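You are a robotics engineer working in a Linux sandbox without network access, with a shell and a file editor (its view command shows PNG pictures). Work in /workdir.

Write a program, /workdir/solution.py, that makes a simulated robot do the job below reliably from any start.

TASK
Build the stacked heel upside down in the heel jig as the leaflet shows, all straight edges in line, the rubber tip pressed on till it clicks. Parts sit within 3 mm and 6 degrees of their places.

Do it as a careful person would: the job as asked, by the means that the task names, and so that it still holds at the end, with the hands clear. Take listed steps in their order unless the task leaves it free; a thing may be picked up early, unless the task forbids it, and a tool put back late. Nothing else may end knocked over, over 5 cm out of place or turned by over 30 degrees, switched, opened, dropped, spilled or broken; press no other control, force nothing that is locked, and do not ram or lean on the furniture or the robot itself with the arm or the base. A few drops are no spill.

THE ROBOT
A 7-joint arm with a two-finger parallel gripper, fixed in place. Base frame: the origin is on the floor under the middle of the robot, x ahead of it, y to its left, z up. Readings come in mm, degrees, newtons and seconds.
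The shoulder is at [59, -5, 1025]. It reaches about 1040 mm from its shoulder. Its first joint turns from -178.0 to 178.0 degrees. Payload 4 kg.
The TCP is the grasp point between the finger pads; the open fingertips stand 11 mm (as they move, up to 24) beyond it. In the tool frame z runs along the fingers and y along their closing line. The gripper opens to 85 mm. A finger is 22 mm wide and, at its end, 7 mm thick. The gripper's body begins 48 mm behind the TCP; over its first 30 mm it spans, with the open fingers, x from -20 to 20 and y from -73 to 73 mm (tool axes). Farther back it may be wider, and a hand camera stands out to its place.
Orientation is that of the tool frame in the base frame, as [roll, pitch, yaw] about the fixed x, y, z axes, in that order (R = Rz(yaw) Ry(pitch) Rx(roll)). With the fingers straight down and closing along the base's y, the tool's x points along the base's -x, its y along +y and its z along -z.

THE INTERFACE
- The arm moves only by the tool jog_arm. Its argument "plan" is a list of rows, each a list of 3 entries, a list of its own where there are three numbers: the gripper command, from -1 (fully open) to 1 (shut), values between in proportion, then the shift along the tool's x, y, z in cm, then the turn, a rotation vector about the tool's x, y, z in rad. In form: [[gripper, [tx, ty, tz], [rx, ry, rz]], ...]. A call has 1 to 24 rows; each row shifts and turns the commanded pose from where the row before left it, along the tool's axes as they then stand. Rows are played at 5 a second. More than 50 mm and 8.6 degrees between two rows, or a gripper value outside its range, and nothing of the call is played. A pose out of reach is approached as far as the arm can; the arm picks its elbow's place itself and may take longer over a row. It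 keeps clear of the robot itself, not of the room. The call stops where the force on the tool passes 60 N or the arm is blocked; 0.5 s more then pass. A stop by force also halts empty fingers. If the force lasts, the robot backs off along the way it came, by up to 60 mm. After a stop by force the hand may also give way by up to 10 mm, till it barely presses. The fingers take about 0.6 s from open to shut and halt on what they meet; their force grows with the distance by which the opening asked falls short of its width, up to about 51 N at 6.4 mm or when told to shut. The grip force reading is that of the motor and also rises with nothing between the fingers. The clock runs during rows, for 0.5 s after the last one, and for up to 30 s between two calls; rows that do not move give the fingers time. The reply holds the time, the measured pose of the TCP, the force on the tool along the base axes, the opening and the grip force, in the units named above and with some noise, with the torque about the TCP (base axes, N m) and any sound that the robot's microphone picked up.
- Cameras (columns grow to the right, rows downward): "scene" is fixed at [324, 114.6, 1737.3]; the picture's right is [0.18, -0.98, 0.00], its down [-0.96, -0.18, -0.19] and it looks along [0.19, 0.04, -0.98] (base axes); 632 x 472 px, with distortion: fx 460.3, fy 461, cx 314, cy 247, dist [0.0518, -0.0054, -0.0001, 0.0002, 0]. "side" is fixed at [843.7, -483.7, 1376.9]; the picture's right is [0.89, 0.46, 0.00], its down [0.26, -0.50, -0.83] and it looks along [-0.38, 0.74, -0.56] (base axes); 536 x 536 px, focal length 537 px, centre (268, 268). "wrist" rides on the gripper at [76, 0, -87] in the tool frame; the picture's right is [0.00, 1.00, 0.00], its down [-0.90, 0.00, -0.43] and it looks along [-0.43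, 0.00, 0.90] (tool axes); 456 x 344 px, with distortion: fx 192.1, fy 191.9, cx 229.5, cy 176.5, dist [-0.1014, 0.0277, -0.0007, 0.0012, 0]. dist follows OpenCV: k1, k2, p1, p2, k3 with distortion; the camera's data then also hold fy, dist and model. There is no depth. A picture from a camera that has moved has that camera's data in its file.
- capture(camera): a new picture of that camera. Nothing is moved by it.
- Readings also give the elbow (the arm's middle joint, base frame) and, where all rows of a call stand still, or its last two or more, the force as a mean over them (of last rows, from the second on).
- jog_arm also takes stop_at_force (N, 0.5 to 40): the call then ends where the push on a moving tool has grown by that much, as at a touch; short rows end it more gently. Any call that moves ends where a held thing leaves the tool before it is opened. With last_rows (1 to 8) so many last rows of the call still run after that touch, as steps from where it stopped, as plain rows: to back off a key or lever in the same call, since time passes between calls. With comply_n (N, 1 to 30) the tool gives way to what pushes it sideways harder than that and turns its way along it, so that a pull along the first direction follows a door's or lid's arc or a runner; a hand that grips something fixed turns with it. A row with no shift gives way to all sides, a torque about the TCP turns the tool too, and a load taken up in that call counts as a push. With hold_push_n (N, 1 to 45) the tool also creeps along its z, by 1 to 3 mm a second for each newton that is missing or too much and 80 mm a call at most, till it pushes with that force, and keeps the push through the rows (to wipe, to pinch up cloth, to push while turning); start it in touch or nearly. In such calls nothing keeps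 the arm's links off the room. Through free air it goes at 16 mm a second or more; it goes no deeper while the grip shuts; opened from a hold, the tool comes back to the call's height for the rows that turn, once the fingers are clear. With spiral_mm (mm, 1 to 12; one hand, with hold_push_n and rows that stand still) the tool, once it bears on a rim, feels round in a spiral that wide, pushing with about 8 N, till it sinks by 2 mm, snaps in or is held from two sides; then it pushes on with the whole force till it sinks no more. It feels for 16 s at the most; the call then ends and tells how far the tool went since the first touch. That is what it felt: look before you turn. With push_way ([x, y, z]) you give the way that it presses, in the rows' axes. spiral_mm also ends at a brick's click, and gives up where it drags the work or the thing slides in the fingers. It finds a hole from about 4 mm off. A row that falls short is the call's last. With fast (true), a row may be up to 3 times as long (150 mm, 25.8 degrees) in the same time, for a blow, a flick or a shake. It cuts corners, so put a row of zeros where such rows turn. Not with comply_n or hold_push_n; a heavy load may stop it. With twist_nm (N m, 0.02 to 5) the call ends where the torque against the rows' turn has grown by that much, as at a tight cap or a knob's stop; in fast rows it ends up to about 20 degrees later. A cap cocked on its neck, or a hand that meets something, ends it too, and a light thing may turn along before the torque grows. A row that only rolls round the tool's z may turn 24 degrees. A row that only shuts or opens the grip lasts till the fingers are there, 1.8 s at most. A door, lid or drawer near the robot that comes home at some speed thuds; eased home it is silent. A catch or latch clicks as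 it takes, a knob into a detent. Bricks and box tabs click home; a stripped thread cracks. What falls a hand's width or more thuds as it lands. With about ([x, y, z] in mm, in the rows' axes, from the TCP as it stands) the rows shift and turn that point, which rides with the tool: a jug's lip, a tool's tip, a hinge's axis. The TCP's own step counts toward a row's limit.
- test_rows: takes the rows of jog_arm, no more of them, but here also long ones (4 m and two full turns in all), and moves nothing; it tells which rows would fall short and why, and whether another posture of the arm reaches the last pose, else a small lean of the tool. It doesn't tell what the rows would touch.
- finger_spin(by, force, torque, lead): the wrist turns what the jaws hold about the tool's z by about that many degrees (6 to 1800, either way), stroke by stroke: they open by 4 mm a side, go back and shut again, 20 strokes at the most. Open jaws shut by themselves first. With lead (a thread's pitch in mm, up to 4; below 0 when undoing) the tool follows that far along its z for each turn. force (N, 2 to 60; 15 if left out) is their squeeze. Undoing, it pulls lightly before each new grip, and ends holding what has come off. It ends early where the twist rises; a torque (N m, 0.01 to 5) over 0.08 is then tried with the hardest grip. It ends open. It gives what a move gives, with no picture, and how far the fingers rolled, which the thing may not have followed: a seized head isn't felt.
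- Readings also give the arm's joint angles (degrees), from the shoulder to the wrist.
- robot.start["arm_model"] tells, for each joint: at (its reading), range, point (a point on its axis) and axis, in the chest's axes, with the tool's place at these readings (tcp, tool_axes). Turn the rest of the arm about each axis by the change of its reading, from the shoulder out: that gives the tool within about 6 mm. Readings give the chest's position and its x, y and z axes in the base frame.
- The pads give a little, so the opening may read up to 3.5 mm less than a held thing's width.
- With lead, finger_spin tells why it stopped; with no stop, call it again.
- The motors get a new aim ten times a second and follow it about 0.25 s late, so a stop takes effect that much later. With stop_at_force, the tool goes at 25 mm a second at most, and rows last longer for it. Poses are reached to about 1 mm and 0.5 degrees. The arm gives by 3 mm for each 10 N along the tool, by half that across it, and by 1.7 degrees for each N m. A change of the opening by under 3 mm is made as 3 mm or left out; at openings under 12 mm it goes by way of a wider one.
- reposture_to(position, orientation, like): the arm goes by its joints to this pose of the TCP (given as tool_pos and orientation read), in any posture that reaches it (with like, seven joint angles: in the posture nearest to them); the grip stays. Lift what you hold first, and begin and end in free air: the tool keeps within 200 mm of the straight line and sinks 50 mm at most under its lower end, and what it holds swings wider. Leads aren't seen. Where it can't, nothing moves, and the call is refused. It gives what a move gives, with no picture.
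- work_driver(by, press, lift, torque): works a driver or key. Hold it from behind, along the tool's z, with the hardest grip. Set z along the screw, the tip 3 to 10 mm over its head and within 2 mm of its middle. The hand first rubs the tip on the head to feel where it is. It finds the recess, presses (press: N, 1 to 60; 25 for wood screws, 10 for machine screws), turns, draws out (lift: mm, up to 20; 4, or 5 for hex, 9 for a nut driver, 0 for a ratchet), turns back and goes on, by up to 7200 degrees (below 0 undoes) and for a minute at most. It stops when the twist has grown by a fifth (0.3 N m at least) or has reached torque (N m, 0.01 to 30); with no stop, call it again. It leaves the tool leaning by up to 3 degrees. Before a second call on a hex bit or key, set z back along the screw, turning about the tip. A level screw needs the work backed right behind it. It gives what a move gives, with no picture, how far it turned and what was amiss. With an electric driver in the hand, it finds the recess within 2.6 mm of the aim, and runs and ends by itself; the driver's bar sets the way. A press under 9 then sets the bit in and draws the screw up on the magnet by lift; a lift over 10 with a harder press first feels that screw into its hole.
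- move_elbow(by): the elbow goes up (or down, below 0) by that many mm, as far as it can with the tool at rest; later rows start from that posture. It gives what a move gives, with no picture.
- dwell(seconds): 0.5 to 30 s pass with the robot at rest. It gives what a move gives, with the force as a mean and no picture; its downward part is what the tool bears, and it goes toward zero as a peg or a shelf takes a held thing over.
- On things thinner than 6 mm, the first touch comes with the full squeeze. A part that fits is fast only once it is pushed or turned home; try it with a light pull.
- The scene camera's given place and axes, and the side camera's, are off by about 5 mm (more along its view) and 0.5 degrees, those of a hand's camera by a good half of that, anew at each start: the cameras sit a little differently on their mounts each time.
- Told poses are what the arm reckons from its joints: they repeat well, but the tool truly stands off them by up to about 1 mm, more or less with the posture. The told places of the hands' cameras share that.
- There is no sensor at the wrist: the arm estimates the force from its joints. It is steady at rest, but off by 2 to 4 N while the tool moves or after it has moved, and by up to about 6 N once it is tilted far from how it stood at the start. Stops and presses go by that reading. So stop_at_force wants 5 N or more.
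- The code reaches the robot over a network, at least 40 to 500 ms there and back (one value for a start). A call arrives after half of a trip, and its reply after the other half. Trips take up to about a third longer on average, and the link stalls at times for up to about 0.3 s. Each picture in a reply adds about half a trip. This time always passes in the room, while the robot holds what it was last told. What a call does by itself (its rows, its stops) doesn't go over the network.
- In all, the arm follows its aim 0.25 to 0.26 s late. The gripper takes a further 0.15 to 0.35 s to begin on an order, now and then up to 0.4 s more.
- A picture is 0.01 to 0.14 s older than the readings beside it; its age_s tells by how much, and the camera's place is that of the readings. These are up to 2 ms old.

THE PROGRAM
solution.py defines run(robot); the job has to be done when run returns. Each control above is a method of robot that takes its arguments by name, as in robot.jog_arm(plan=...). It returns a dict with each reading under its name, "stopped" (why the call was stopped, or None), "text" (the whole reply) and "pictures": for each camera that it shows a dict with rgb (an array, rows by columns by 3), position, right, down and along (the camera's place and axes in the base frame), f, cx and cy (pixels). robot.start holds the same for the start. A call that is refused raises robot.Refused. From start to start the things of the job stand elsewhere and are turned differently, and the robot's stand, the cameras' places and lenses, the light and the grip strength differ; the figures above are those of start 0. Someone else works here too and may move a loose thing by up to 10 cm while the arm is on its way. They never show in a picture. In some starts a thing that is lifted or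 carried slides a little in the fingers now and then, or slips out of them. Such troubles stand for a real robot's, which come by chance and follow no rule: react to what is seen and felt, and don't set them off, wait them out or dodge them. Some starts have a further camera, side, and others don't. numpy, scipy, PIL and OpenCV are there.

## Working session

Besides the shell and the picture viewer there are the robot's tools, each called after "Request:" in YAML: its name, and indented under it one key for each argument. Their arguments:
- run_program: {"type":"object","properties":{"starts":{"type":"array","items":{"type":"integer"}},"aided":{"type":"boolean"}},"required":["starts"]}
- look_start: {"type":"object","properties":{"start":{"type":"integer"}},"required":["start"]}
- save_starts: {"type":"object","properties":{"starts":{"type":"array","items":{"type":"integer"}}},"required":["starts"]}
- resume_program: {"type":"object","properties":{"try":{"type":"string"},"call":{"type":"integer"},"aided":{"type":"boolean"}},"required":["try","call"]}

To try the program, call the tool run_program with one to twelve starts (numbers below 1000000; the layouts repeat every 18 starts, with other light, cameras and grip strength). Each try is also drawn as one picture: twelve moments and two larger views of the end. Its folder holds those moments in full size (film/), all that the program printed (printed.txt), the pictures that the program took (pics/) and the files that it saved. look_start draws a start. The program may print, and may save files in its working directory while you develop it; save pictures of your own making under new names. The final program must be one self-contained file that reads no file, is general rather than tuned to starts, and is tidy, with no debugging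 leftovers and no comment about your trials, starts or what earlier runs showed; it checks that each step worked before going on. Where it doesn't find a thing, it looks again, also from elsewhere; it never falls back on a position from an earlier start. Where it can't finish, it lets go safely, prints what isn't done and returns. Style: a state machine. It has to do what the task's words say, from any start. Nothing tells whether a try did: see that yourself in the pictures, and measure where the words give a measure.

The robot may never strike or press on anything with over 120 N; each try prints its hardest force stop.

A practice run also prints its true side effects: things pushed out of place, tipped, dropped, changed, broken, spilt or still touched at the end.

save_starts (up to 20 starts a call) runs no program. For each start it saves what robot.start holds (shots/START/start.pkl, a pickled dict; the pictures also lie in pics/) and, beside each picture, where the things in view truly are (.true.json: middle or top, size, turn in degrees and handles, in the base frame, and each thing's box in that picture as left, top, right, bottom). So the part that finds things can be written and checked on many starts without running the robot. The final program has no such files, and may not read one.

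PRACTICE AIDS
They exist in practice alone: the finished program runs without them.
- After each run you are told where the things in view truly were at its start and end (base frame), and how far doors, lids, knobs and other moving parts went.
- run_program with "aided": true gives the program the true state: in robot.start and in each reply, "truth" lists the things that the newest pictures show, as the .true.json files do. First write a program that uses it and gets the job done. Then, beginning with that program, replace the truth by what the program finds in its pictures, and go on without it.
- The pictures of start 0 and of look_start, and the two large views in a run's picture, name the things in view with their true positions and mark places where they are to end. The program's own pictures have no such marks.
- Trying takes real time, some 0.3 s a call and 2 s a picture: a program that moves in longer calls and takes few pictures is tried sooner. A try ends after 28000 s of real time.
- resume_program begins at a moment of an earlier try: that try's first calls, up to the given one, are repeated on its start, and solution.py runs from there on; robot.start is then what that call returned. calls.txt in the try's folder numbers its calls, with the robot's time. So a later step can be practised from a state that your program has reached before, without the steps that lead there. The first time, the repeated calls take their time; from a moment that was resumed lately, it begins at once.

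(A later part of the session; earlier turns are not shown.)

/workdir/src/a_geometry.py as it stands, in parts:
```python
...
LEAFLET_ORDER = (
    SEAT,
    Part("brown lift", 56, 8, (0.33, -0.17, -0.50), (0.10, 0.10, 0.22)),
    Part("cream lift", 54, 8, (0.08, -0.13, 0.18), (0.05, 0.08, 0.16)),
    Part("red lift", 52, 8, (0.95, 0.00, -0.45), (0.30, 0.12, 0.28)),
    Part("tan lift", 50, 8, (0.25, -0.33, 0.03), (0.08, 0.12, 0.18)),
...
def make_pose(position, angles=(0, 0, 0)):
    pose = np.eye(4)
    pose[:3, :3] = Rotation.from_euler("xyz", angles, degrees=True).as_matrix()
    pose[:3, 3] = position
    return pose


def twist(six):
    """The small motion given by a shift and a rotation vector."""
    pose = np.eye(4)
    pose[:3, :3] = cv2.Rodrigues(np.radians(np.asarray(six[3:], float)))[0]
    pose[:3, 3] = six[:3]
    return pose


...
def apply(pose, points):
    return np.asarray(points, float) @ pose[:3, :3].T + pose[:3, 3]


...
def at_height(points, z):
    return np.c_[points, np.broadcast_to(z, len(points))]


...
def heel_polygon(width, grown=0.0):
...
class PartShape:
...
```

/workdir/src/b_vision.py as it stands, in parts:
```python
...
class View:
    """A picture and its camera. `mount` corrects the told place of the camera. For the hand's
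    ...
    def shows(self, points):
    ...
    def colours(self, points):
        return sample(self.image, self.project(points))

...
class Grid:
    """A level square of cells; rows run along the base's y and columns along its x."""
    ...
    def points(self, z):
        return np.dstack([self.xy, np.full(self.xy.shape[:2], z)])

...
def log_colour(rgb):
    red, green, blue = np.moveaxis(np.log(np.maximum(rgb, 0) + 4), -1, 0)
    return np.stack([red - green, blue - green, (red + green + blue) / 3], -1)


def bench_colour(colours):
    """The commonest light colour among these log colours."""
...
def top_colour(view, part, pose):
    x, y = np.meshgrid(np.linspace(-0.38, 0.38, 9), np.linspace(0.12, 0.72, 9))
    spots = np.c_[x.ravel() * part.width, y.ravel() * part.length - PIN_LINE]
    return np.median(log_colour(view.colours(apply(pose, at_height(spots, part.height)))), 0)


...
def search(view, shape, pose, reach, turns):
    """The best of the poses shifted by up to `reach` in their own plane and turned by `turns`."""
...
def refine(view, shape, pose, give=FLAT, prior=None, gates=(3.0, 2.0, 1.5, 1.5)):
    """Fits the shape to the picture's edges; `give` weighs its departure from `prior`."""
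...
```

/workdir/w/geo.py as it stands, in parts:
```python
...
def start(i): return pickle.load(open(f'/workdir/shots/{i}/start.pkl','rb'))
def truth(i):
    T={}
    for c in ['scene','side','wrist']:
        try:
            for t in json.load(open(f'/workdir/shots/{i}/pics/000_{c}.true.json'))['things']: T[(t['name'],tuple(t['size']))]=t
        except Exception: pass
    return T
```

```bash
cd /workdir; ls . src w runs; cat > w/t2.py <<'E'
import sys,time; sys.path.insert(0,'w')
import geo
exec(open('src/a_geometry.py').read()+open('src/b_vision.py').read())
import collections,pickle
stats=collections.defaultdict(list)
def use(v,T,tag):
    for p in LEAFLET_ORDER:
        t=T.get(p.width)
        if t is None or t['tilt']>3 or t['foot_top_z'][0]>741: continue
        tp=make_pose([*t['centre'][:2],740],(0,0,t['yaw']))@twist([*-p.middle,0,0,0])
        if not v.shows(apply(tp,at_height(heel_polygon(p.width),8))).all(): continue
        if tag=='wrist' and np.linalg.norm(v.eye-tp[:3,3])>350: continue
        g=Grid(tp[:3,3],120,3); P=g.points(740); white=bench_colour(log_colour(v.colours(P))[v.shows(P)])
        f=refine(v,PartShape(p),search(v,PartShape(p),tp,20 if tag=='side' else 6,(0,)))
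        if f.support>.6: stats[tag,p.name].append(np.r_[top_colour(v,p,f.pose)-white,f.support])
for i in range(58):
    s=geo.start(i); T={t['size'][0]:t for t in geo.truth(i).values() if 'heel' in t['name']}
    if 'side' in s['pictures']: use(View(s['pictures']['side']),T,'side')
    use(View(s['pictures']['wrist'],None,make_pose(s['tool_pos'],s['orientation']),85),T,'wrist0')
for run in ('003','005','006'):
    for r in pickle.load(open(f'runs/{run}_start0/log.pkl','rb')):
        if 'wrist' in r['pictures']:
            s=r['state']; use(View(r['pictures']['wrist'],None,make_pose(s['tool_pos'],s['orientation']),s['opening']),{t['size'][0]:t for t in r['truth'] if 'heel' in t['name']},'wrist')
for k in sorted(stats):
    c=np.array(stats[k]); print(k,len(c),c.mean(0).round(2),c.std(0).round(2),c.min(0).round(2),c.max(0).round(2))
print([i for i in range(58) if 'side' not in geo.start(i)['pictures']])
E
python3 w/t2.py
```

```text
.:
pics
runs
shots
solution.py
src
start0
w

runs:
002_start0
003_start0
004_start0
005_start0
006_start0

src:
a_geometry.py
b_vision.py

w:
a.png
a.py
b.png
ba.py
col0.pkl
col29.pkl
exlib.py
geo.py
l.png
m0.png
m1.png
m2.png
o1
o2
q0.pkl
s.png
t1.py
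('side', 'blue lift') 58 [-0.21  0.39 -0.51  0.94] [0.04 0.03 0.05 0.02] [-0.28  0.31 -0.6   0.88] [-0.14  0.45 -0.4   0.97]
('side', 'brown lift') 58 [ 0.32 -0.18 -0.65  0.91] [0.05 0.05 0.11 0.06] [ 0.03 -0.25 -0.77  0.73] [ 0.39  0.01 -0.06  0.97]
('side', 'cream lift') 57 [ 0.03 -0.07  0.22  0.92] [0.04 0.05 0.04 0.04] [-0.06 -0.12  0.07  0.83] [0.08 0.08 0.28 0.97]
('side', 'heel seat') 58 [ 0.27 -0.34 -0.29  0.85] [0.02 0.04 0.04 0.06] [ 0.23 -0.4  -0.37  0.67] [ 0.3  -0.25 -0.18  0.94]
('side', 'red lift') 58 [ 0.84  0.01 -0.58  0.92] [0.1  0.01 0.08 0.06] [ 0.57  0.   -0.69  0.74] [ 1.    0.02 -0.37  0.97]
('side', 'rubber tip') 57 [ 0.04 -0.01 -1.02  0.89] [0.01 0.01 0.03 0.09] [ 0.03 -0.03 -1.08  0.65] [ 0.06  0.   -0.96  0.96]
('side', 'tan lift') 57 [ 0.2  -0.28 -0.07  0.94] [0.03 0.02 0.02 0.03] [ 0.06 -0.32 -0.16  0.86] [ 0.22 -0.23 -0.02  0.96]
('wrist', 'blue lift') 31 [-0.18  0.36 -0.54  0.76] [0.05 0.05 0.15 0.09] [-0.28  0.27 -0.78  0.61] [-0.11  0.44 -0.25  0.97]
('wrist', 'brown lift') 22 [ 0.33 -0.18 -0.66  0.82] [0.02 0.02 0.08 0.09] [ 0.3  -0.23 -0.92  0.64] [ 0.37 -0.15 -0.58  0.97]
('wrist', 'cream lift') 6 [ 0.09 -0.12  0.16  0.9 ] [0.01 0.   0.1  0.06] [ 0.08 -0.12 -0.03  0.78] [ 0.09 -0.11  0.25  0.97]
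('wrist', 'heel seat') 11 [ 0.29 -0.35 -0.48  0.79] [0.03 0.06 0.17 0.07] [ 0.22 -0.42 -0.71  0.61] [ 0.32 -0.22 -0.14  0.86]
('wrist', 'red lift') 19 [ 0.96  0.02 -0.71  0.88] [0.07 0.01 0.17 0.12] [ 0.78  0.   -1.09  0.62] [ 1.03  0.02 -0.55  0.97]
('wrist', 'rubber tip') 31 [ 0.04 -0.   -1.12  0.85] [0.01 0.01 0.17 0.1 ] [ 0.04 -0.03 -1.84  0.62] [ 0.07  0.   -1.01  0.96]
('wrist', 'tan lift') 15 [ 0.23 -0.32 -0.13  0.88] [0.01 0.02 0.12 0.05] [ 0.21 -0.34 -0.56  0.8 ] [ 0.25 -0.27 -0.06  0.95]
('wrist0', 'blue lift') 36 [-0.19  0.37 -0.49  0.93] [0.03 0.03 0.05 0.03] [-0.26  0.3  -0.6   0.86] [-0.13  0.43 -0.38  0.97]
('wrist0', 'brown lift') 26 [ 0.32 -0.18 -0.66  0.92] [0.04 0.04 0.08 0.05] [ 0.21 -0.25 -0.78  0.79] [ 0.38 -0.1  -0.45  0.97]
('wrist0', 'cream lift') 44 [ 0.02 -0.06  0.2   0.89] [0.04 0.05 0.05 0.05] [-0.09 -0.11  0.01  0.68] [0.08 0.07 0.26 0.97]
('wrist0', 'heel seat') 38 [ 0.24 -0.29 -0.23  0.84] [0.03 0.05 0.05 0.05] [ 0.15 -0.38 -0.31  0.67] [ 0.29 -0.19 -0.12  0.92]
('wrist0', 'red lift') 26 [ 0.79  0.01 -0.55  0.94] [0.11 0.01 0.08 0.03] [ 0.57 -0.   -0.66  0.88] [ 0.95  0.02 -0.39  0.97]
('wrist0', 'rubber tip') 30 [ 0.04 -0.01 -1.02  0.91] [0.   0.01 0.02 0.07] [ 0.03 -0.02 -1.07  0.71] [ 0.05  0.   -0.98  0.96]
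('wrist0', 'tan lift') 42 [ 0.17 -0.25 -0.06  0.88] [0.05 0.03 0.03 0.06] [ 0.01 -0.31 -0.16  0.67] [ 0.22 -0.19  0.02  0.97]
[]
```

```bash
cd /workdir; ls -la . src w runs; cat src/a_geometry.py
```

```text
.:
total 40
drwxr-xr-x  8 agent agent 4096 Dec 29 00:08 .
drwxr-xr-x 22 root  root  4096 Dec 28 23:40 ..
drwxr-xr-x  2 agent agent 4096 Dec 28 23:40 pics
drwxr-xr-x  7 agent agent 4096 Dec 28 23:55 runs
drwxr-xr-x 60 agent agent 4096 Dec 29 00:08 shots
-rw-r--r--  1 agent agent 4393 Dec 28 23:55 solution.py
drwxr-xr-x  2 agent agent 4096 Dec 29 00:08 src
drwxr-xr-x  3 agent agent 4096 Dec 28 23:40 start0
drwxr-xr-x  2 agent agent 4096 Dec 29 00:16 w

runs:
total 28
drwxr-xr-x 7 agent agent 4096 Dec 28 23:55 .
drwxr-xr-x 8 agent agent 4096 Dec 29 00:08 ..
drwxr-xr-x 4 agent agent 4096 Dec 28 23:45 002_start0
drwxr-xr-x 4 agent agent 4096 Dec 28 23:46 003_start0
drwxr-xr-x 4 agent agent 4096 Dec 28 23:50 004_start0
drwxr-xr-x 4 agent agent 4096 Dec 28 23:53 005_start0
drwxr-xr-x 4 agent agent 4096 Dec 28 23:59 006_start0

src:
total 28
drwxr-xr-x 2 agent agent  4096 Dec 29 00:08 .
drwxr-xr-x 8 agent agent  4096 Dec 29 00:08 ..
-rw-r--r-- 1 agent agent  7624 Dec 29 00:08 a_geometry.py
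-rw-r--r-- 1 agent agent 12286 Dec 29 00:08 b_vision.py

w:
total 17168
drwxr-xr-x 2 agent agent    4096 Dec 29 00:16 .
drwxr-xr-x 8 agent agent    4096 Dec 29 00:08 ..
-rw-r--r-- 1 agent agent 2365850 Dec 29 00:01 a.png
-rw-r--r-- 1 agent agent    1706 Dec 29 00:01 a.py
-rw-r--r-- 1 agent agent 2172304 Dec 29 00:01 b.png
-rw-r--r-- 1 agent agent    4302 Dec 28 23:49 ba.py
-rw-r--r-- 1 agent agent    8635 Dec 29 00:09 col0.pkl
-rw-r--r-- 1 agent agent    8593 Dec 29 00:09 col29.pkl
-rw-r--r-- 1 agent agent    2053 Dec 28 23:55 exlib.py
-rw-r--r-- 1 agent agent    1503 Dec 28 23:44 geo.py
-rw-r--r-- 1 agent agent 1633681 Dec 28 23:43 l.png
-rw-r--r-- 1 agent agent 2755053 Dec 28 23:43 m0.png
-rw-r--r-- 1 agent agent 2716438 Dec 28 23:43 m1.png
-rw-r--r-- 1 agent agent 2798440 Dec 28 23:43 m2.png
-rw-r--r-- 1 agent agent    4287 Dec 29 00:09 o1
-rw-r--r-- 1 agent agent    4304 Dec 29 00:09 o2
-rw-r--r-- 1 agent agent    1205 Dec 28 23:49 q0.pkl
-rw-r--r-- 1 agent agent 3041518 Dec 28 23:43 s.png
-rw-r--r-- 1 agent agent    1489 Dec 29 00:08 t1.py
-rw-r--r-- 1 agent agent    1683 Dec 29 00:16 t2.py
"""Builds the stacked heel upside down in its jig: seat, five lifts, rubber tip.

Lengths are in mm and angles in degrees. A pose is a 4 x 4 matrix in the base frame. The frame of
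a part has its origin on its underside, midway between its holes, with y toward the round end.
"""
import itertools
from dataclasses import dataclass

import cv2
import numpy as np
from scipy import ndimage
from scipy.optimize import least_squares
from scipy.spatial.transform import Rotation

# ------------------------------------------------------------------ the things of the job

BENCH_HEIGHT = 740.0                # first guess only: the fingers feel for the true height
PIN_LINE, PIN_X, PIN_RADIUS, PIN_TOP, HOLE_RADIUS = 24.0, 11.0, 3.1, 58.0, 4.0
PLATE_TOP, POCKET_FLOOR, POCKET_PLAY = 17.0, 12.0, 1.5
PLATE_HALF, EAR_END, EAR_HALF, EAR_TOP = (54.3, 49.1), 74.0, 12.0, 8.0


@dataclass(frozen=True)
class Part:
    name: str
    width: float
    height: float
    colour: tuple                   # log(R/G), log(B/G), log(brightness), relative to the bench
    spread: tuple

    @property
    def length(self):
        return self.width + 2

    @property
    def middle(self):
        return np.array([0.0, self.length / 2 - PIN_LINE, 0.0])


SEAT = Part("heel seat", 58, 14, (0.33, -0.38, -0.20), (0.10, 0.14, 0.22))
TIP = Part("rubber tip", 46, 10, (0.02, 0.00, -1.10), (0.10, 0.12, 0.40))
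LEAFLET_ORDER = (
    SEAT,
    Part("brown lift", 56, 8, (0.33, -0.17, -0.50), (0.10, 0.10, 0.22)),
    Part("cream lift", 54, 8, (0.08, -0.13, 0.18), (0.05, 0.08, 0.16)),
    Part("red lift", 52, 8, (0.95, 0.00, -0.45), (0.30, 0.12, 0.28)),
    Part("tan lift", 50, 8, (0.25, -0.33, 0.03), (0.08, 0.12, 0.18)),
    Part("blue lift", 48, 8, (-0.22, 0.35, -0.45), (0.12, 0.14, 0.28)),
    TIP,
)

# ------------------------------------------------------------------ poses


def make_pose(position, angles=(0, 0, 0)):
    pose = np.eye(4)
    pose[:3, :3] = Rotation.from_euler("xyz", angles, degrees=True).as_matrix()
    pose[:3, 3] = position
    return pose


def twist(six):
    """The small motion given by a shift and a rotation vector."""
    pose = np.eye(4)
    pose[:3, :3] = cv2.Rodrigues(np.radians(np.asarray(six[3:], float)))[0]
    pose[:3, 3] = six[:3]
    return pose


def untwist(pose):
    return np.r_[pose[:3, 3], Rotation.from_matrix(pose[:3, :3]).as_rotvec(degrees=True)]


def shifted(pose, by):
    pose = pose.copy()
    pose[:3, 3] += by
    return pose


def raised(pose, by):
    return shifted(pose, (0, 0, by))


def apply(pose, points):
    return np.asarray(points, float) @ pose[:3, :3].T + pose[:3, 3]


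def inv(pose):
    return np.linalg.inv(pose)


def yaw_of(pose):
    return np.degrees(np.arctan2(pose[1, 0], pose[0, 0]))


def tilt_of(pose):
    return np.degrees(np.arccos(min(1.0, abs(pose[2, 2]))))


def wrap(angle):
    return (angle + 180) % 360 - 180


def heading(yaw):
    return np.array([np.cos(np.radians(yaw)), np.sin(np.radians(yaw)), 0.0])


def gap(a, b):
    """The level distance between two poses."""
    return np.hypot(*(a[:2, 3] - b[:2, 3]))


def at_height(points, z):
    return np.c_[points, np.broadcast_to(z, len(points))]


# ------------------------------------------------------------------ shapes and their visible edges


def heel_polygon(width, grown=0.0):
    half, length = width / 2, width + 2
    waist = 0.45 * length
    arc = np.linspace(0, np.pi, 41)
    corner = 0.94 * half + grown
    back = np.c_[(half + grown) * np.cos(arc), waist + (length - waist + grown) * np.sin(arc)]
    return np.r_[[[-corner, -grown], [corner, -grown]], back] - [0, PIN_LINE]


def box_polygon(half_x, half_y):
    return np.array([[-1, -1], [1, -1], [1, 1], [-1, 1]]) * [half_x, half_y]


def along_polygon(polygon, spacing, corner_gap=1.5):
    """Evenly spaced points of an anticlockwise polygon, away from corners, with outward normals."""
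    steps = np.roll(polygon, -1, 0) - polygon
    lengths = np.linalg.norm(steps, axis=1)
    ways = steps / lengths[:, None]
    begins = np.r_[0, np.cumsum(lengths)]
    run = np.arange(spacing / 2, begins[-1], spacing)
    side = np.searchsorted(begins, run, "right") - 1
    points = polygon[side] + ways[side] * (run - begins[side])[:, None]
    corners = polygon[(ways * np.roll(ways, 1, 0)).sum(1) < 0.7]
    keep = np.linalg.norm(points[:, None] - corners, axis=2).min(1, initial=np.inf) > corner_gap
    return points[keep], (ways[side][:, ::-1] * [1, -1])[keep]


def pin_circles(radius, count=12):
    angle = np.arange(count) * 2 * np.pi / count
    normals = np.tile(np.c_[np.cos(angle), np.sin(angle)], (2, 1))
    return np.repeat([[-PIN_X, 0], [PIN_X, 0]], count, 0) + radius * normals, normals


def level_edge(points, normals, z, weight):
    """Rows of [point, tangent, weight], the form in which every shape gives its edges."""
    tangents = at_height(normals[:, ::-1] * [-1, 1], 0)
    return np.c_[at_height(points, z), tangents, np.broadcast_to(weight, len(points))]


def pin_edges(eye, lowest):
    """The rims and the flanks of the seat's pins, from the height `lowest` up."""
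    rows = [level_edge(*pin_circles(PIN_RADIUS), PIN_TOP - 0.3, 1.0)]
    for x in (-PIN_X, PIN_X):
        sight = np.array([x, 0]) - eye[:2]
        if np.hypot(*sight) > 0.2 * (eye[2] - PIN_TOP):
            across = sight[::-1] * [-1, 1] / np.hypot(*sight) * PIN_RADIUS
            for z, side in itertools.product(np.arange(PIN_TOP - 3, lowest + 3, -6), (-1, 1)):
                rows.append([[x + side * across[0], side * across[1], z, 0, 0, 1, 1.0]])
    return np.vstack(rows)


class PartShape:
    def __init__(self, part, threaded=False):
        self.part, self.threaded = part, threaded
        self.middle = part.middle
        self.points, self.normals = along_polygon(heel_polygon(part.width), 2.0)

    def edges(self, eye, focal):
        """The edges seen from `eye`. A wall that shows as a sliver gives a doubtful edge."""
        part, points, normals = self.part, self.points, self.normals
        sight = eye - at_height(points, part.height)
        wall = focal * part.height * (sight[:, :2] * normals).sum(1) / (sight ** 2).sum(1)
        sliver = (wall > 0.5) & (wall < 3.5) & (part is not TIP)
        level = np.where(wall > 0, 0.0, part.height)
        rows = [level_edge(points, normals, level, np.where(sliver, 0.3, 1.0))]
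        if part is SEAT:
            rows.append(pin_edges(eye, part.height) * [1, 1, 1, 1, 1, 1, 0.5])
        elif part is not TIP and not self.threaded:
            rows.append(level_edge(*pin_circles(HOLE_RADIUS), part.height, 0.7))
        return np.vstack(rows)


class PinShape:
    middle = np.zeros(3)

    def __init__(self, covered):
        self.covered = covered

    def edges(self, eye, focal):
        return pin_edges(eye, self.covered)


class JigShape:
    middle = np.zeros(3)

    def __init__(self):
        self.pocket = along_polygon(heel_polygon(SEAT.width, POCKET_PLAY), 3.0)
        self.plate = along_polygon(box_polygon(*PLATE_HALF), 5.0, corner_gap=10.0)

    def edges(self, eye, focal):
        """The rims that hide what lies behind them count most."""
        rows = []
        for (points, normals), outward in ((self.pocket, -1), (self.plate, 1)):
            facing = outward * ((eye[:2] - points) * normals).sum(1) > 0
            rows.append(level_edge(points, normals, PLATE_TOP, np.where(facing, 0.6, 1.0)))
        return np.vstack(rows)


def finger_reach(opening):
    """How far the fingertips stand beyond the TCP: they swing on links as the gripper shuts."""
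    return np.sqrt(57.5 ** 2 - (opening / 2 - 5.5) ** 2) - 33.0
```

```bash
cd /workdir; cat src/b_vision.py; cat w/geo.py; cat w/t1.py
```

```text
# ------------------------------------------------------------------ pictures


class View:
    """A picture and its camera. `mount` corrects the told place of the camera. For the hand's
    camera, `tool` and `opening` tell where the gripper is in the way."""

    def __init__(self, picture, mount=None, tool=None, opening=None):
        self.told = np.eye(4)
        self.told[:3] = np.array([picture[key] for key in ("right", "down", "along", "position")]).T
        self.pose = self.told if mount is None else self.told @ mount
        self.focal = np.array([picture["f"], picture.get("fy", picture["f"])], float)
        self.centre = np.array([picture["cx"], picture["cy"]], float)
        self.lens = np.asarray(picture.get("dist", np.zeros(5)), float)
        self.tool, self.opening = tool, opening
        self.image = cv2.GaussianBlur(np.asarray(picture["rgb"], np.float32), (0, 0), 0.6)
        self.tensor = structure_tensor(self.image)

    @property
    def eye(self):
        return self.pose[:3, 3]

    def project(self, points, pose=None):
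        pose = self.pose if pose is None else pose
        seen = (points - pose[:3, 3]) @ pose[:3, :3]
        depth = np.maximum(seen[..., 2], 1e-3)
        x, y = np.clip(seen[..., 0] / depth, -2, 2), np.clip(seen[..., 1] / depth, -2, 2)
        k1, k2, p1, p2, k3 = self.lens
        r2 = x * x + y * y
        gain = 1 + r2 * (k1 + r2 * (k2 + r2 * k3))
        bent = (x * gain + 2 * p1 * x * y + p2 * (r2 + 2 * x * x),
                y * gain + p1 * (r2 + 2 * y * y) + 2 * p2 * x * y)
        return np.stack(bent, -1) * self.focal + self.centre

    def shows(self, points):
        pixels = self.project(points)
        size = self.image.shape[1::-1]
        shown = ((pixels > 3) & (pixels < np.subtract(size, 4))).all(-1)
        if self.tool is not None:
            to_tool = inv(self.tool)
            eye, ends = apply(to_tool, self.eye), apply(to_tool, points)
            for face in (-12.0, 0.0, 12.0):
                share = (eye[0] - face) / np.maximum(eye[0] - ends[..., 0], 1e-6)
                crossing = eye + share[..., None] * (ends - eye)
                beside = np.abs(crossing[..., 1]) > self.opening / 2 - 1.5
                fingers = beside & (crossing[..., 2] < finger_reach(self.opening) + 2)
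                shown &= (share > 1.1) | ~(fingers | (crossing[..., 2] < -35))
        return shown

    def colours(self, points):
        return sample(self.image, self.project(points))

    def normals(self, points, tangents):
        way = self.project(points + 0.1 * tangents) - self.project(points)
        return way[:, ::-1] * [1, -1] / (np.linalg.norm(way, axis=1, keepdims=True) + 1e-9)

    def edges_of(self, shape, pose):
        """The points, their normals in the picture and their weights, of the edges in sight."""
        rows = shape.edges(apply(inv(pose), self.eye), self.focal[0])
        rows = rows[self.shows(apply(pose, rows[:, :3]))]
        normals = self.normals(apply(pose, rows[:, :3]), rows[:, 3:6] @ pose[:3, :3].T)
        return rows[:, :3], normals, rows[:, 6]


def structure_tensor(image):
    gx, gy = (cv2.Sobel(image, cv2.CV_32F, dx, 1 - dx, scale=1 / 8) for dx in (1, 0))
    tensor = np.dstack([(gx * gx).sum(2), (gx * gy).sum(2), (gy * gy).sum(2)])
    return cv2.GaussianBlur(tensor, (0, 0), 0.7)


def sample(image, pixels, how=cv2.INTER_CUBIC):
    grid = pixels.astype(np.float32).reshape(len(pixels), -1, 2)
    values = cv2.remap(image, grid, None, how, borderMode=cv2.BORDER_REPLICATE)
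    return values.reshape(*pixels.shape[:-1], -1)


class Grid:
    """A level square of cells; rows run along the base's y and columns along its x."""

    def __init__(self, centre, half, cell):
        self.corner, self.cell = np.asarray(centre[:2], float) - half, cell
        run = np.arange(0, 2 * half + cell / 2, cell)
        self.xy = np.stack(np.meshgrid(run, run), -1) + self.corner

    def points(self, z):
        return np.dstack([self.xy, np.full(self.xy.shape[:2], z)])

    def cells(self, points):
        return (points[..., :2] - self.corner) / self.cell

    def fill(self, image, pose, polygon, value):
        corners = np.round(self.cells(apply(pose, at_height(polygon, 0))) * 16).astype(np.int32)
        cv2.fillPoly(image, [corners], value, shift=4)


# ------------------------------------------------------------------ colours


def log_colour(rgb):
    red, green, blue = np.moveaxis(np.log(np.maximum(rgb, 0) + 4), -1, 0)
    return np.stack([red - green, blue - green, (red + green + blue) / 3], -1)


def bench_colour(colours):
    """The commonest light colour among these log colours."""
    light = colours[colours[:, 2] > np.percentile(colours[:, 2], 90) - 0.7]
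    light = light[::1 + len(light) // 4000]
    trials = light[::1 + len(light) // 150]
    alike = (np.abs(light - trials[:, None]) < [0.025, 0.025, 0.2]).all(2)
    return np.median(light[alike[alike.sum(1).argmax()]], 0)


def colour_distance(part, colours):
    return np.linalg.norm((colours - part.colour) / part.spread, axis=-1)


def top_colour(view, part, pose):
    x, y = np.meshgrid(np.linspace(-0.38, 0.38, 9), np.linspace(0.12, 0.72, 9))
    spots = np.c_[x.ravel() * part.width, y.ravel() * part.length - PIN_LINE]
    return np.median(log_colour(view.colours(apply(pose, at_height(spots, part.height)))), 0)


# ------------------------------------------------------------------ fitting shapes to edges

FLAT = (20, 20, 0, 0, 0, 20)        # how far a pose may give in a fit: x, y, z and the turns


@dataclass
class Fit:
    pose: np.ndarray
    support: float                  # the share of the shape's edges that the picture confirms


def edge_score(tensor, normals):
    """Near 1 on a clear edge with that normal, near 0 or less elsewhere."""
    nx, ny = normals[..., 0], normals[..., 1]
    across = tensor[..., 0] * nx * nx + 2 * tensor[..., 1] * nx * ny + tensor[..., 2] * ny * ny
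    total = tensor[..., 0] + tensor[..., 2]
    return np.maximum(2 * across - total, 0) ** 2 / (total + 1e-6) / (total + 8 * np.sqrt(total) + 8)


def search(view, shape, pose, reach, turns):
    """The best of the poses shifted by up to `reach` in their own plane and turned by `turns`."""
    step = 1.2 * np.linalg.norm(view.eye - pose[:3, 3]) / view.focal[0]
    run = np.arange(-np.ceil(reach / step), np.ceil(reach / step) + 1) * step
    shifts = np.array([(x, y, 0) for x in run for y in run]) @ pose[:3, :3].T
    best = (-np.inf, pose)
    for turn in turns:
        trial = pose @ twist([*shape.middle, 0, 0, turn]) @ twist([*-shape.middle, 0, 0, 0])
        points, normals, weights = (each[::2] for each in view.edges_of(shape, trial))
        if len(points) >= 8:
            pixels = view.project(apply(trial, points) + shifts[:, None])
            scores = edge_score(sample(view.tensor, pixels, cv2.INTER_LINEAR), normals) @ weights
            score = scores.max() / (weights.sum() + 3)
            if score > best[0]:
                best = (score, shifted(trial, shifts[scores.argmax()]))
    return best[1]


def find_edges(view, pixels, normals, gate):
    """For each pixel, the edge within `gate` along its normal, and whether there is one."""
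    run = np.arange(-gate - 1.25, gate + 1.3, 0.25)
    line = pixels[:, None] + run[:, None] * normals[:, None]
    side = normals[:, None, ::-1] * [1, -1]
    profile = sum(sample(view.image, line + k * side) for k in (-0.9, 0, 0.9)) / 3
    slope = np.linalg.norm(profile[:, 8:] - profile[:, :-8], axis=2)
    before, here, after, run = slope[:, :-2], slope[:, 1:-1], slope[:, 2:], run[5:-5]
    peaks = (here >= before) & (here > after) & (here > 9)
    merit = peaks * np.sqrt(here) * np.exp(-0.5 * (run / gate) ** 2)
    best = np.arange(len(pixels)), merit.argmax(1)
    bend = np.minimum(before - 2 * here + after, -1e-6)
    offset = run[best[1]] + 0.25 * np.clip(0.5 * (before - after) / bend, -1, 1)[best]
    return pixels + offset[:, None] * normals, merit[best] > 0


def match_edges(view, shape, pose, gate):
    points, normals, weights = view.edges_of(shape, pose)
    if len(points) == 0:
        return points, np.zeros((0, 2)), normals, weights, np.zeros(0, bool)
    edges, found = find_edges(view, view.project(apply(pose, points)), normals, gate)
    return points, edges, normals, weights, found


def refine(view, shape, pose, give=FLAT, prior=None, gates=(3.0, 2.0, 1.5, 1.5)):
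    """Fits the shape to the picture's edges; `give` weighs its departure from `prior`."""
    prior = pose if prior is None else prior
    free = np.flatnonzero(give)
    stiffness = 1 / np.asarray(give, float)[free]
    six = untwist(inv(prior) @ pose) * (np.asarray(give) > 0)
    nudges = 0.02 * np.eye(6)[free]
    for gate in gates:
        points, edges, normals, weights, found = match_edges(view, shape, prior @ twist(six), gate)
        if found.sum() < 8:
            return Fit(pose, 0.0)

        def misses(values):
            return ((view.project(apply(prior @ twist(values), points)) - edges) * normals).sum(1)

        for _ in range(4):
            miss = misses(six)
            slopes = np.array([(misses(six + nudge) - miss) / 0.02 for nudge in nudges])
            trust = found * weights / (1 + (miss / (0.3 * gate)) ** 2)
            matrix = (slopes * trust) @ slopes.T + np.diag(stiffness ** 2)
            six[free] -= np.linalg.solve(matrix, slopes @ (trust * miss) + stiffness ** 2 * six[free])
    confirmed = found & (np.abs(misses(six)) < 0.8)
    return Fit(prior @ twist(six), weights @ confirmed / (weights.sum() + 3))


# ------------------------------------------------------------------ finding things


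def find_jig(view, grid, bench):
    """Looks for the jig's outline anywhere on the grid."""
    shape, points = JigShape(), grid.points(bench + PLATE_TOP)
    tensor = structure_tensor(view.colours(points)) * view.shows(points)[..., None]
    total = tensor[..., 0] + tensor[..., 2]
    field = np.dstack([tensor[..., 0] - tensor[..., 2], 2 * tensor[..., 1]])
    field = cv2.GaussianBlur(field / (total + 8 * np.sqrt(total) + 8)[..., None], (0, 0), 0.7)
    rows = shape.edges(np.array([0, 0, 1000.0]), 1.0)
    half = int(80 / grid.cell)
    trials = []
    for yaw in range(0, 360, 5):
        turn = make_pose((0, 0, 0), (0, 0, yaw))
        column, row = np.round(apply(turn, rows[:, :3])[:, :2] / grid.cell).astype(int).T + half
        tx, ty = apply(turn, rows[:, 3:6])[:, :2].T
        kernel = np.zeros((2 * half + 1, 2 * half + 1, 2), np.float32)
        np.add.at(kernel, (row, column), np.c_[ty * ty - tx * tx, -2 * tx * ty])
        score = sum(cv2.filter2D(field[..., k], -1, kernel[..., k]) for k in (0, 1))
        trials.append((score.max(), yaw, grid.xy.reshape(-1, 2)[score.argmax()]))
    fits = []
    for _, yaw, xy in sorted(trials, key=lambda trial: -trial[0])[:8]:
        pose = search(view, shape, make_pose([*xy, bench], (0, 0, yaw)), 5, (-3, 0, 3))
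        fits.append(refine(view, shape, pose))
    best = max(fits, key=lambda fit: fit.support)
    return best if best.support > 0.6 else None


def find_part(view, part, grid, allowed, level, white):
    """Looks for a part that lies flat at the height `level`: by its colour, then by its outline."""
    points, shape = grid.points(level + part.height), PartShape(part)
    likeness = np.exp(-0.5 * (colour_distance(part, log_colour(view.colours(points)) - white) / 2) ** 2)
    likeness = (likeness * (allowed & view.shows(points))).astype(np.float32)
    size = part.width / grid.cell
    blobs = (ndimage.gaussian_filter(likeness, 0.25 * size)
             - ndimage.gaussian_filter(likeness, 0.7 * size))
    peaks = np.argwhere((blobs == ndimage.maximum_filter(blobs, int(0.7 * size))) & (blobs > 0.06))
    best, best_merit = None, -np.inf
    for peak in sorted(map(tuple, peaks), key=lambda cell: -blobs[cell])[:5]:
        pose = make_pose([*grid.xy[peak], level]) @ twist([*-part.middle, 0, 0, 0])
        fit = refine(view, shape, search(view, shape, pose, 9, range(0, 360, 6)))
        distance = colour_distance(part, top_colour(view, part, fit.pose) - white)
        merit = fit.support - 0.06 * distance
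        if fit.support > 0.55 and distance < 4 and merit > best_merit:
            best, best_merit = fit, merit
    return best


import numpy as np, cv2, pickle, json
def Kd(p):
    return np.array([[p['f'],0,p['cx']],[0,p.get('fy',p['f']),p['cy']],[0,0,1.]]), np.array(p.get('dist',[0]*5),float)
def proj(p,X):
    X=np.asarray(X,float).reshape(-1,3); R=np.array([p['right'],p['down'],p['along']])
    c=(X-p['position'])@R.T; x=c[:,0]/c[:,2]; y=c[:,1]/c[:,2]
    K,d=Kd(p); r2=x*x+y*y; g=1+d[0]*r2+d[1]*r2*r2+d[4]*r2**3
    xd=x*g+2*d[2]*x*y+d[3]*(r2+2*x*x); yd=y*g+d[2]*(r2+2*y*y)+2*d[3]*x*y
    return np.c_[K[0,0]*xd+K[0,2],K[1,1]*yd+K[1,2]]
def back(p,uv,z):
    K,d=Kd(p); n=cv2.undistortPoints(np.array(uv,float).reshape(-1,1,2),K,d).reshape(-1,2)
    R=np.array([p['right'],p['down'],p['along']]); r=np.c_[n,np.ones(len(n))]@R
    return p['position']+r*((z-p['position'][2])/r[:,2])[:,None]
def rect(p,c,yaw,z,half,res):
    hx,hy=(half,half) if np.isscalar(half) else half
    u=np.arange(-hx,hx,res); v=np.arange(hy,-hy,-res); U,V=np.meshgrid(u,v); a=np.radians(yaw)
    X=np.c_[(c[0]+U*np.cos(a)-V*np.sin(a)).ravel(),(c[1]+U*np.sin(a)+V*np.cos(a)).ravel(),np.full(U.size,z)]
    m=proj(p,X).astype(np.float32).reshape(*U.shape,2)
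    return cv2.remap(p['rgb'],m[...,0],m[...,1],cv2.INTER_CUBIC)
def start(i): return pickle.load(open(f'/workdir/shots/{i}/start.pkl','rb'))
def truth(i):
    T={}
    for c in ['scene','side','wrist']:
        try:
            for t in json.load(open(f'/workdir/shots/{i}/pics/000_{c}.true.json'))['things']: T[(t['name'],tuple(t['size']))]=t
        except Exception: pass
    return T
import sys,time; sys.path.insert(0,'w')
import geo
exec(open('src/a_geometry.py').read()+open('src/b_vision.py').read())
import collections,pickle
stats=collections.defaultdict(list); out={}
for i in range(int(sys.argv[1]),int(sys.argv[2])):
    s=geo.start(i); T={t['size'][0]:t for t in geo.truth(i).values() if 'heel' in t['name']}
    v=View(s['pictures']['scene']); t0=time.time()
    j=find_jig(v,Grid((450,0),750,3),740); t1=time.time()
    if j is None: print(i,'NO JIG'); continue
    g=Grid(j.pose[:3,3],450,2.5); P=g.points(740); near=(np.linalg.norm(g.xy-j.pose[:2,3],axis=2)<250)&v.shows(P)
    white=bench_colour(log_colour(v.colours(P))[near]); line=[]
    for p in LEAFLET_ORDER:
        t=T[p.width]; tp=make_pose([*t['centre'][:2],740],(0,0,t['yaw']))@twist([*-p.middle,0,0,0])
        f=refine(v,PartShape(p),search(v,PartShape(p),tp,20,(0,)))
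        c=top_colour(v,p,f.pose)-white
        if f.support>.6: stats[p.name].append(c)
        d=find_part(v,p,g,True,740,white)
        ok=d is not None and gap(d.pose,tp)<25 and abs(wrap(yaw_of(d.pose)-t['yaw']))<8
        line.append(f"{p.name[:3]} {f.support:.2f}/{colour_distance(p,c):.1f}"+('' if ok else ' MISS' if d is None else f' WRONG({gap(d.pose,tp):.0f},{wrap(yaw_of(d.pose)-t["yaw"]):.0f},{d.support:.2f})'))
    print(i,j.pose[:2,3].round(),round(yaw_of(j.pose),1),f'{j.support:.2f} {t1-t0:.1f}s {time.time()-t1:.1f}s',' | '.join(line),flush=True)
pickle.dump(dict(stats),open(f'w/col{sys.argv[1]}.pkl','wb'))
```

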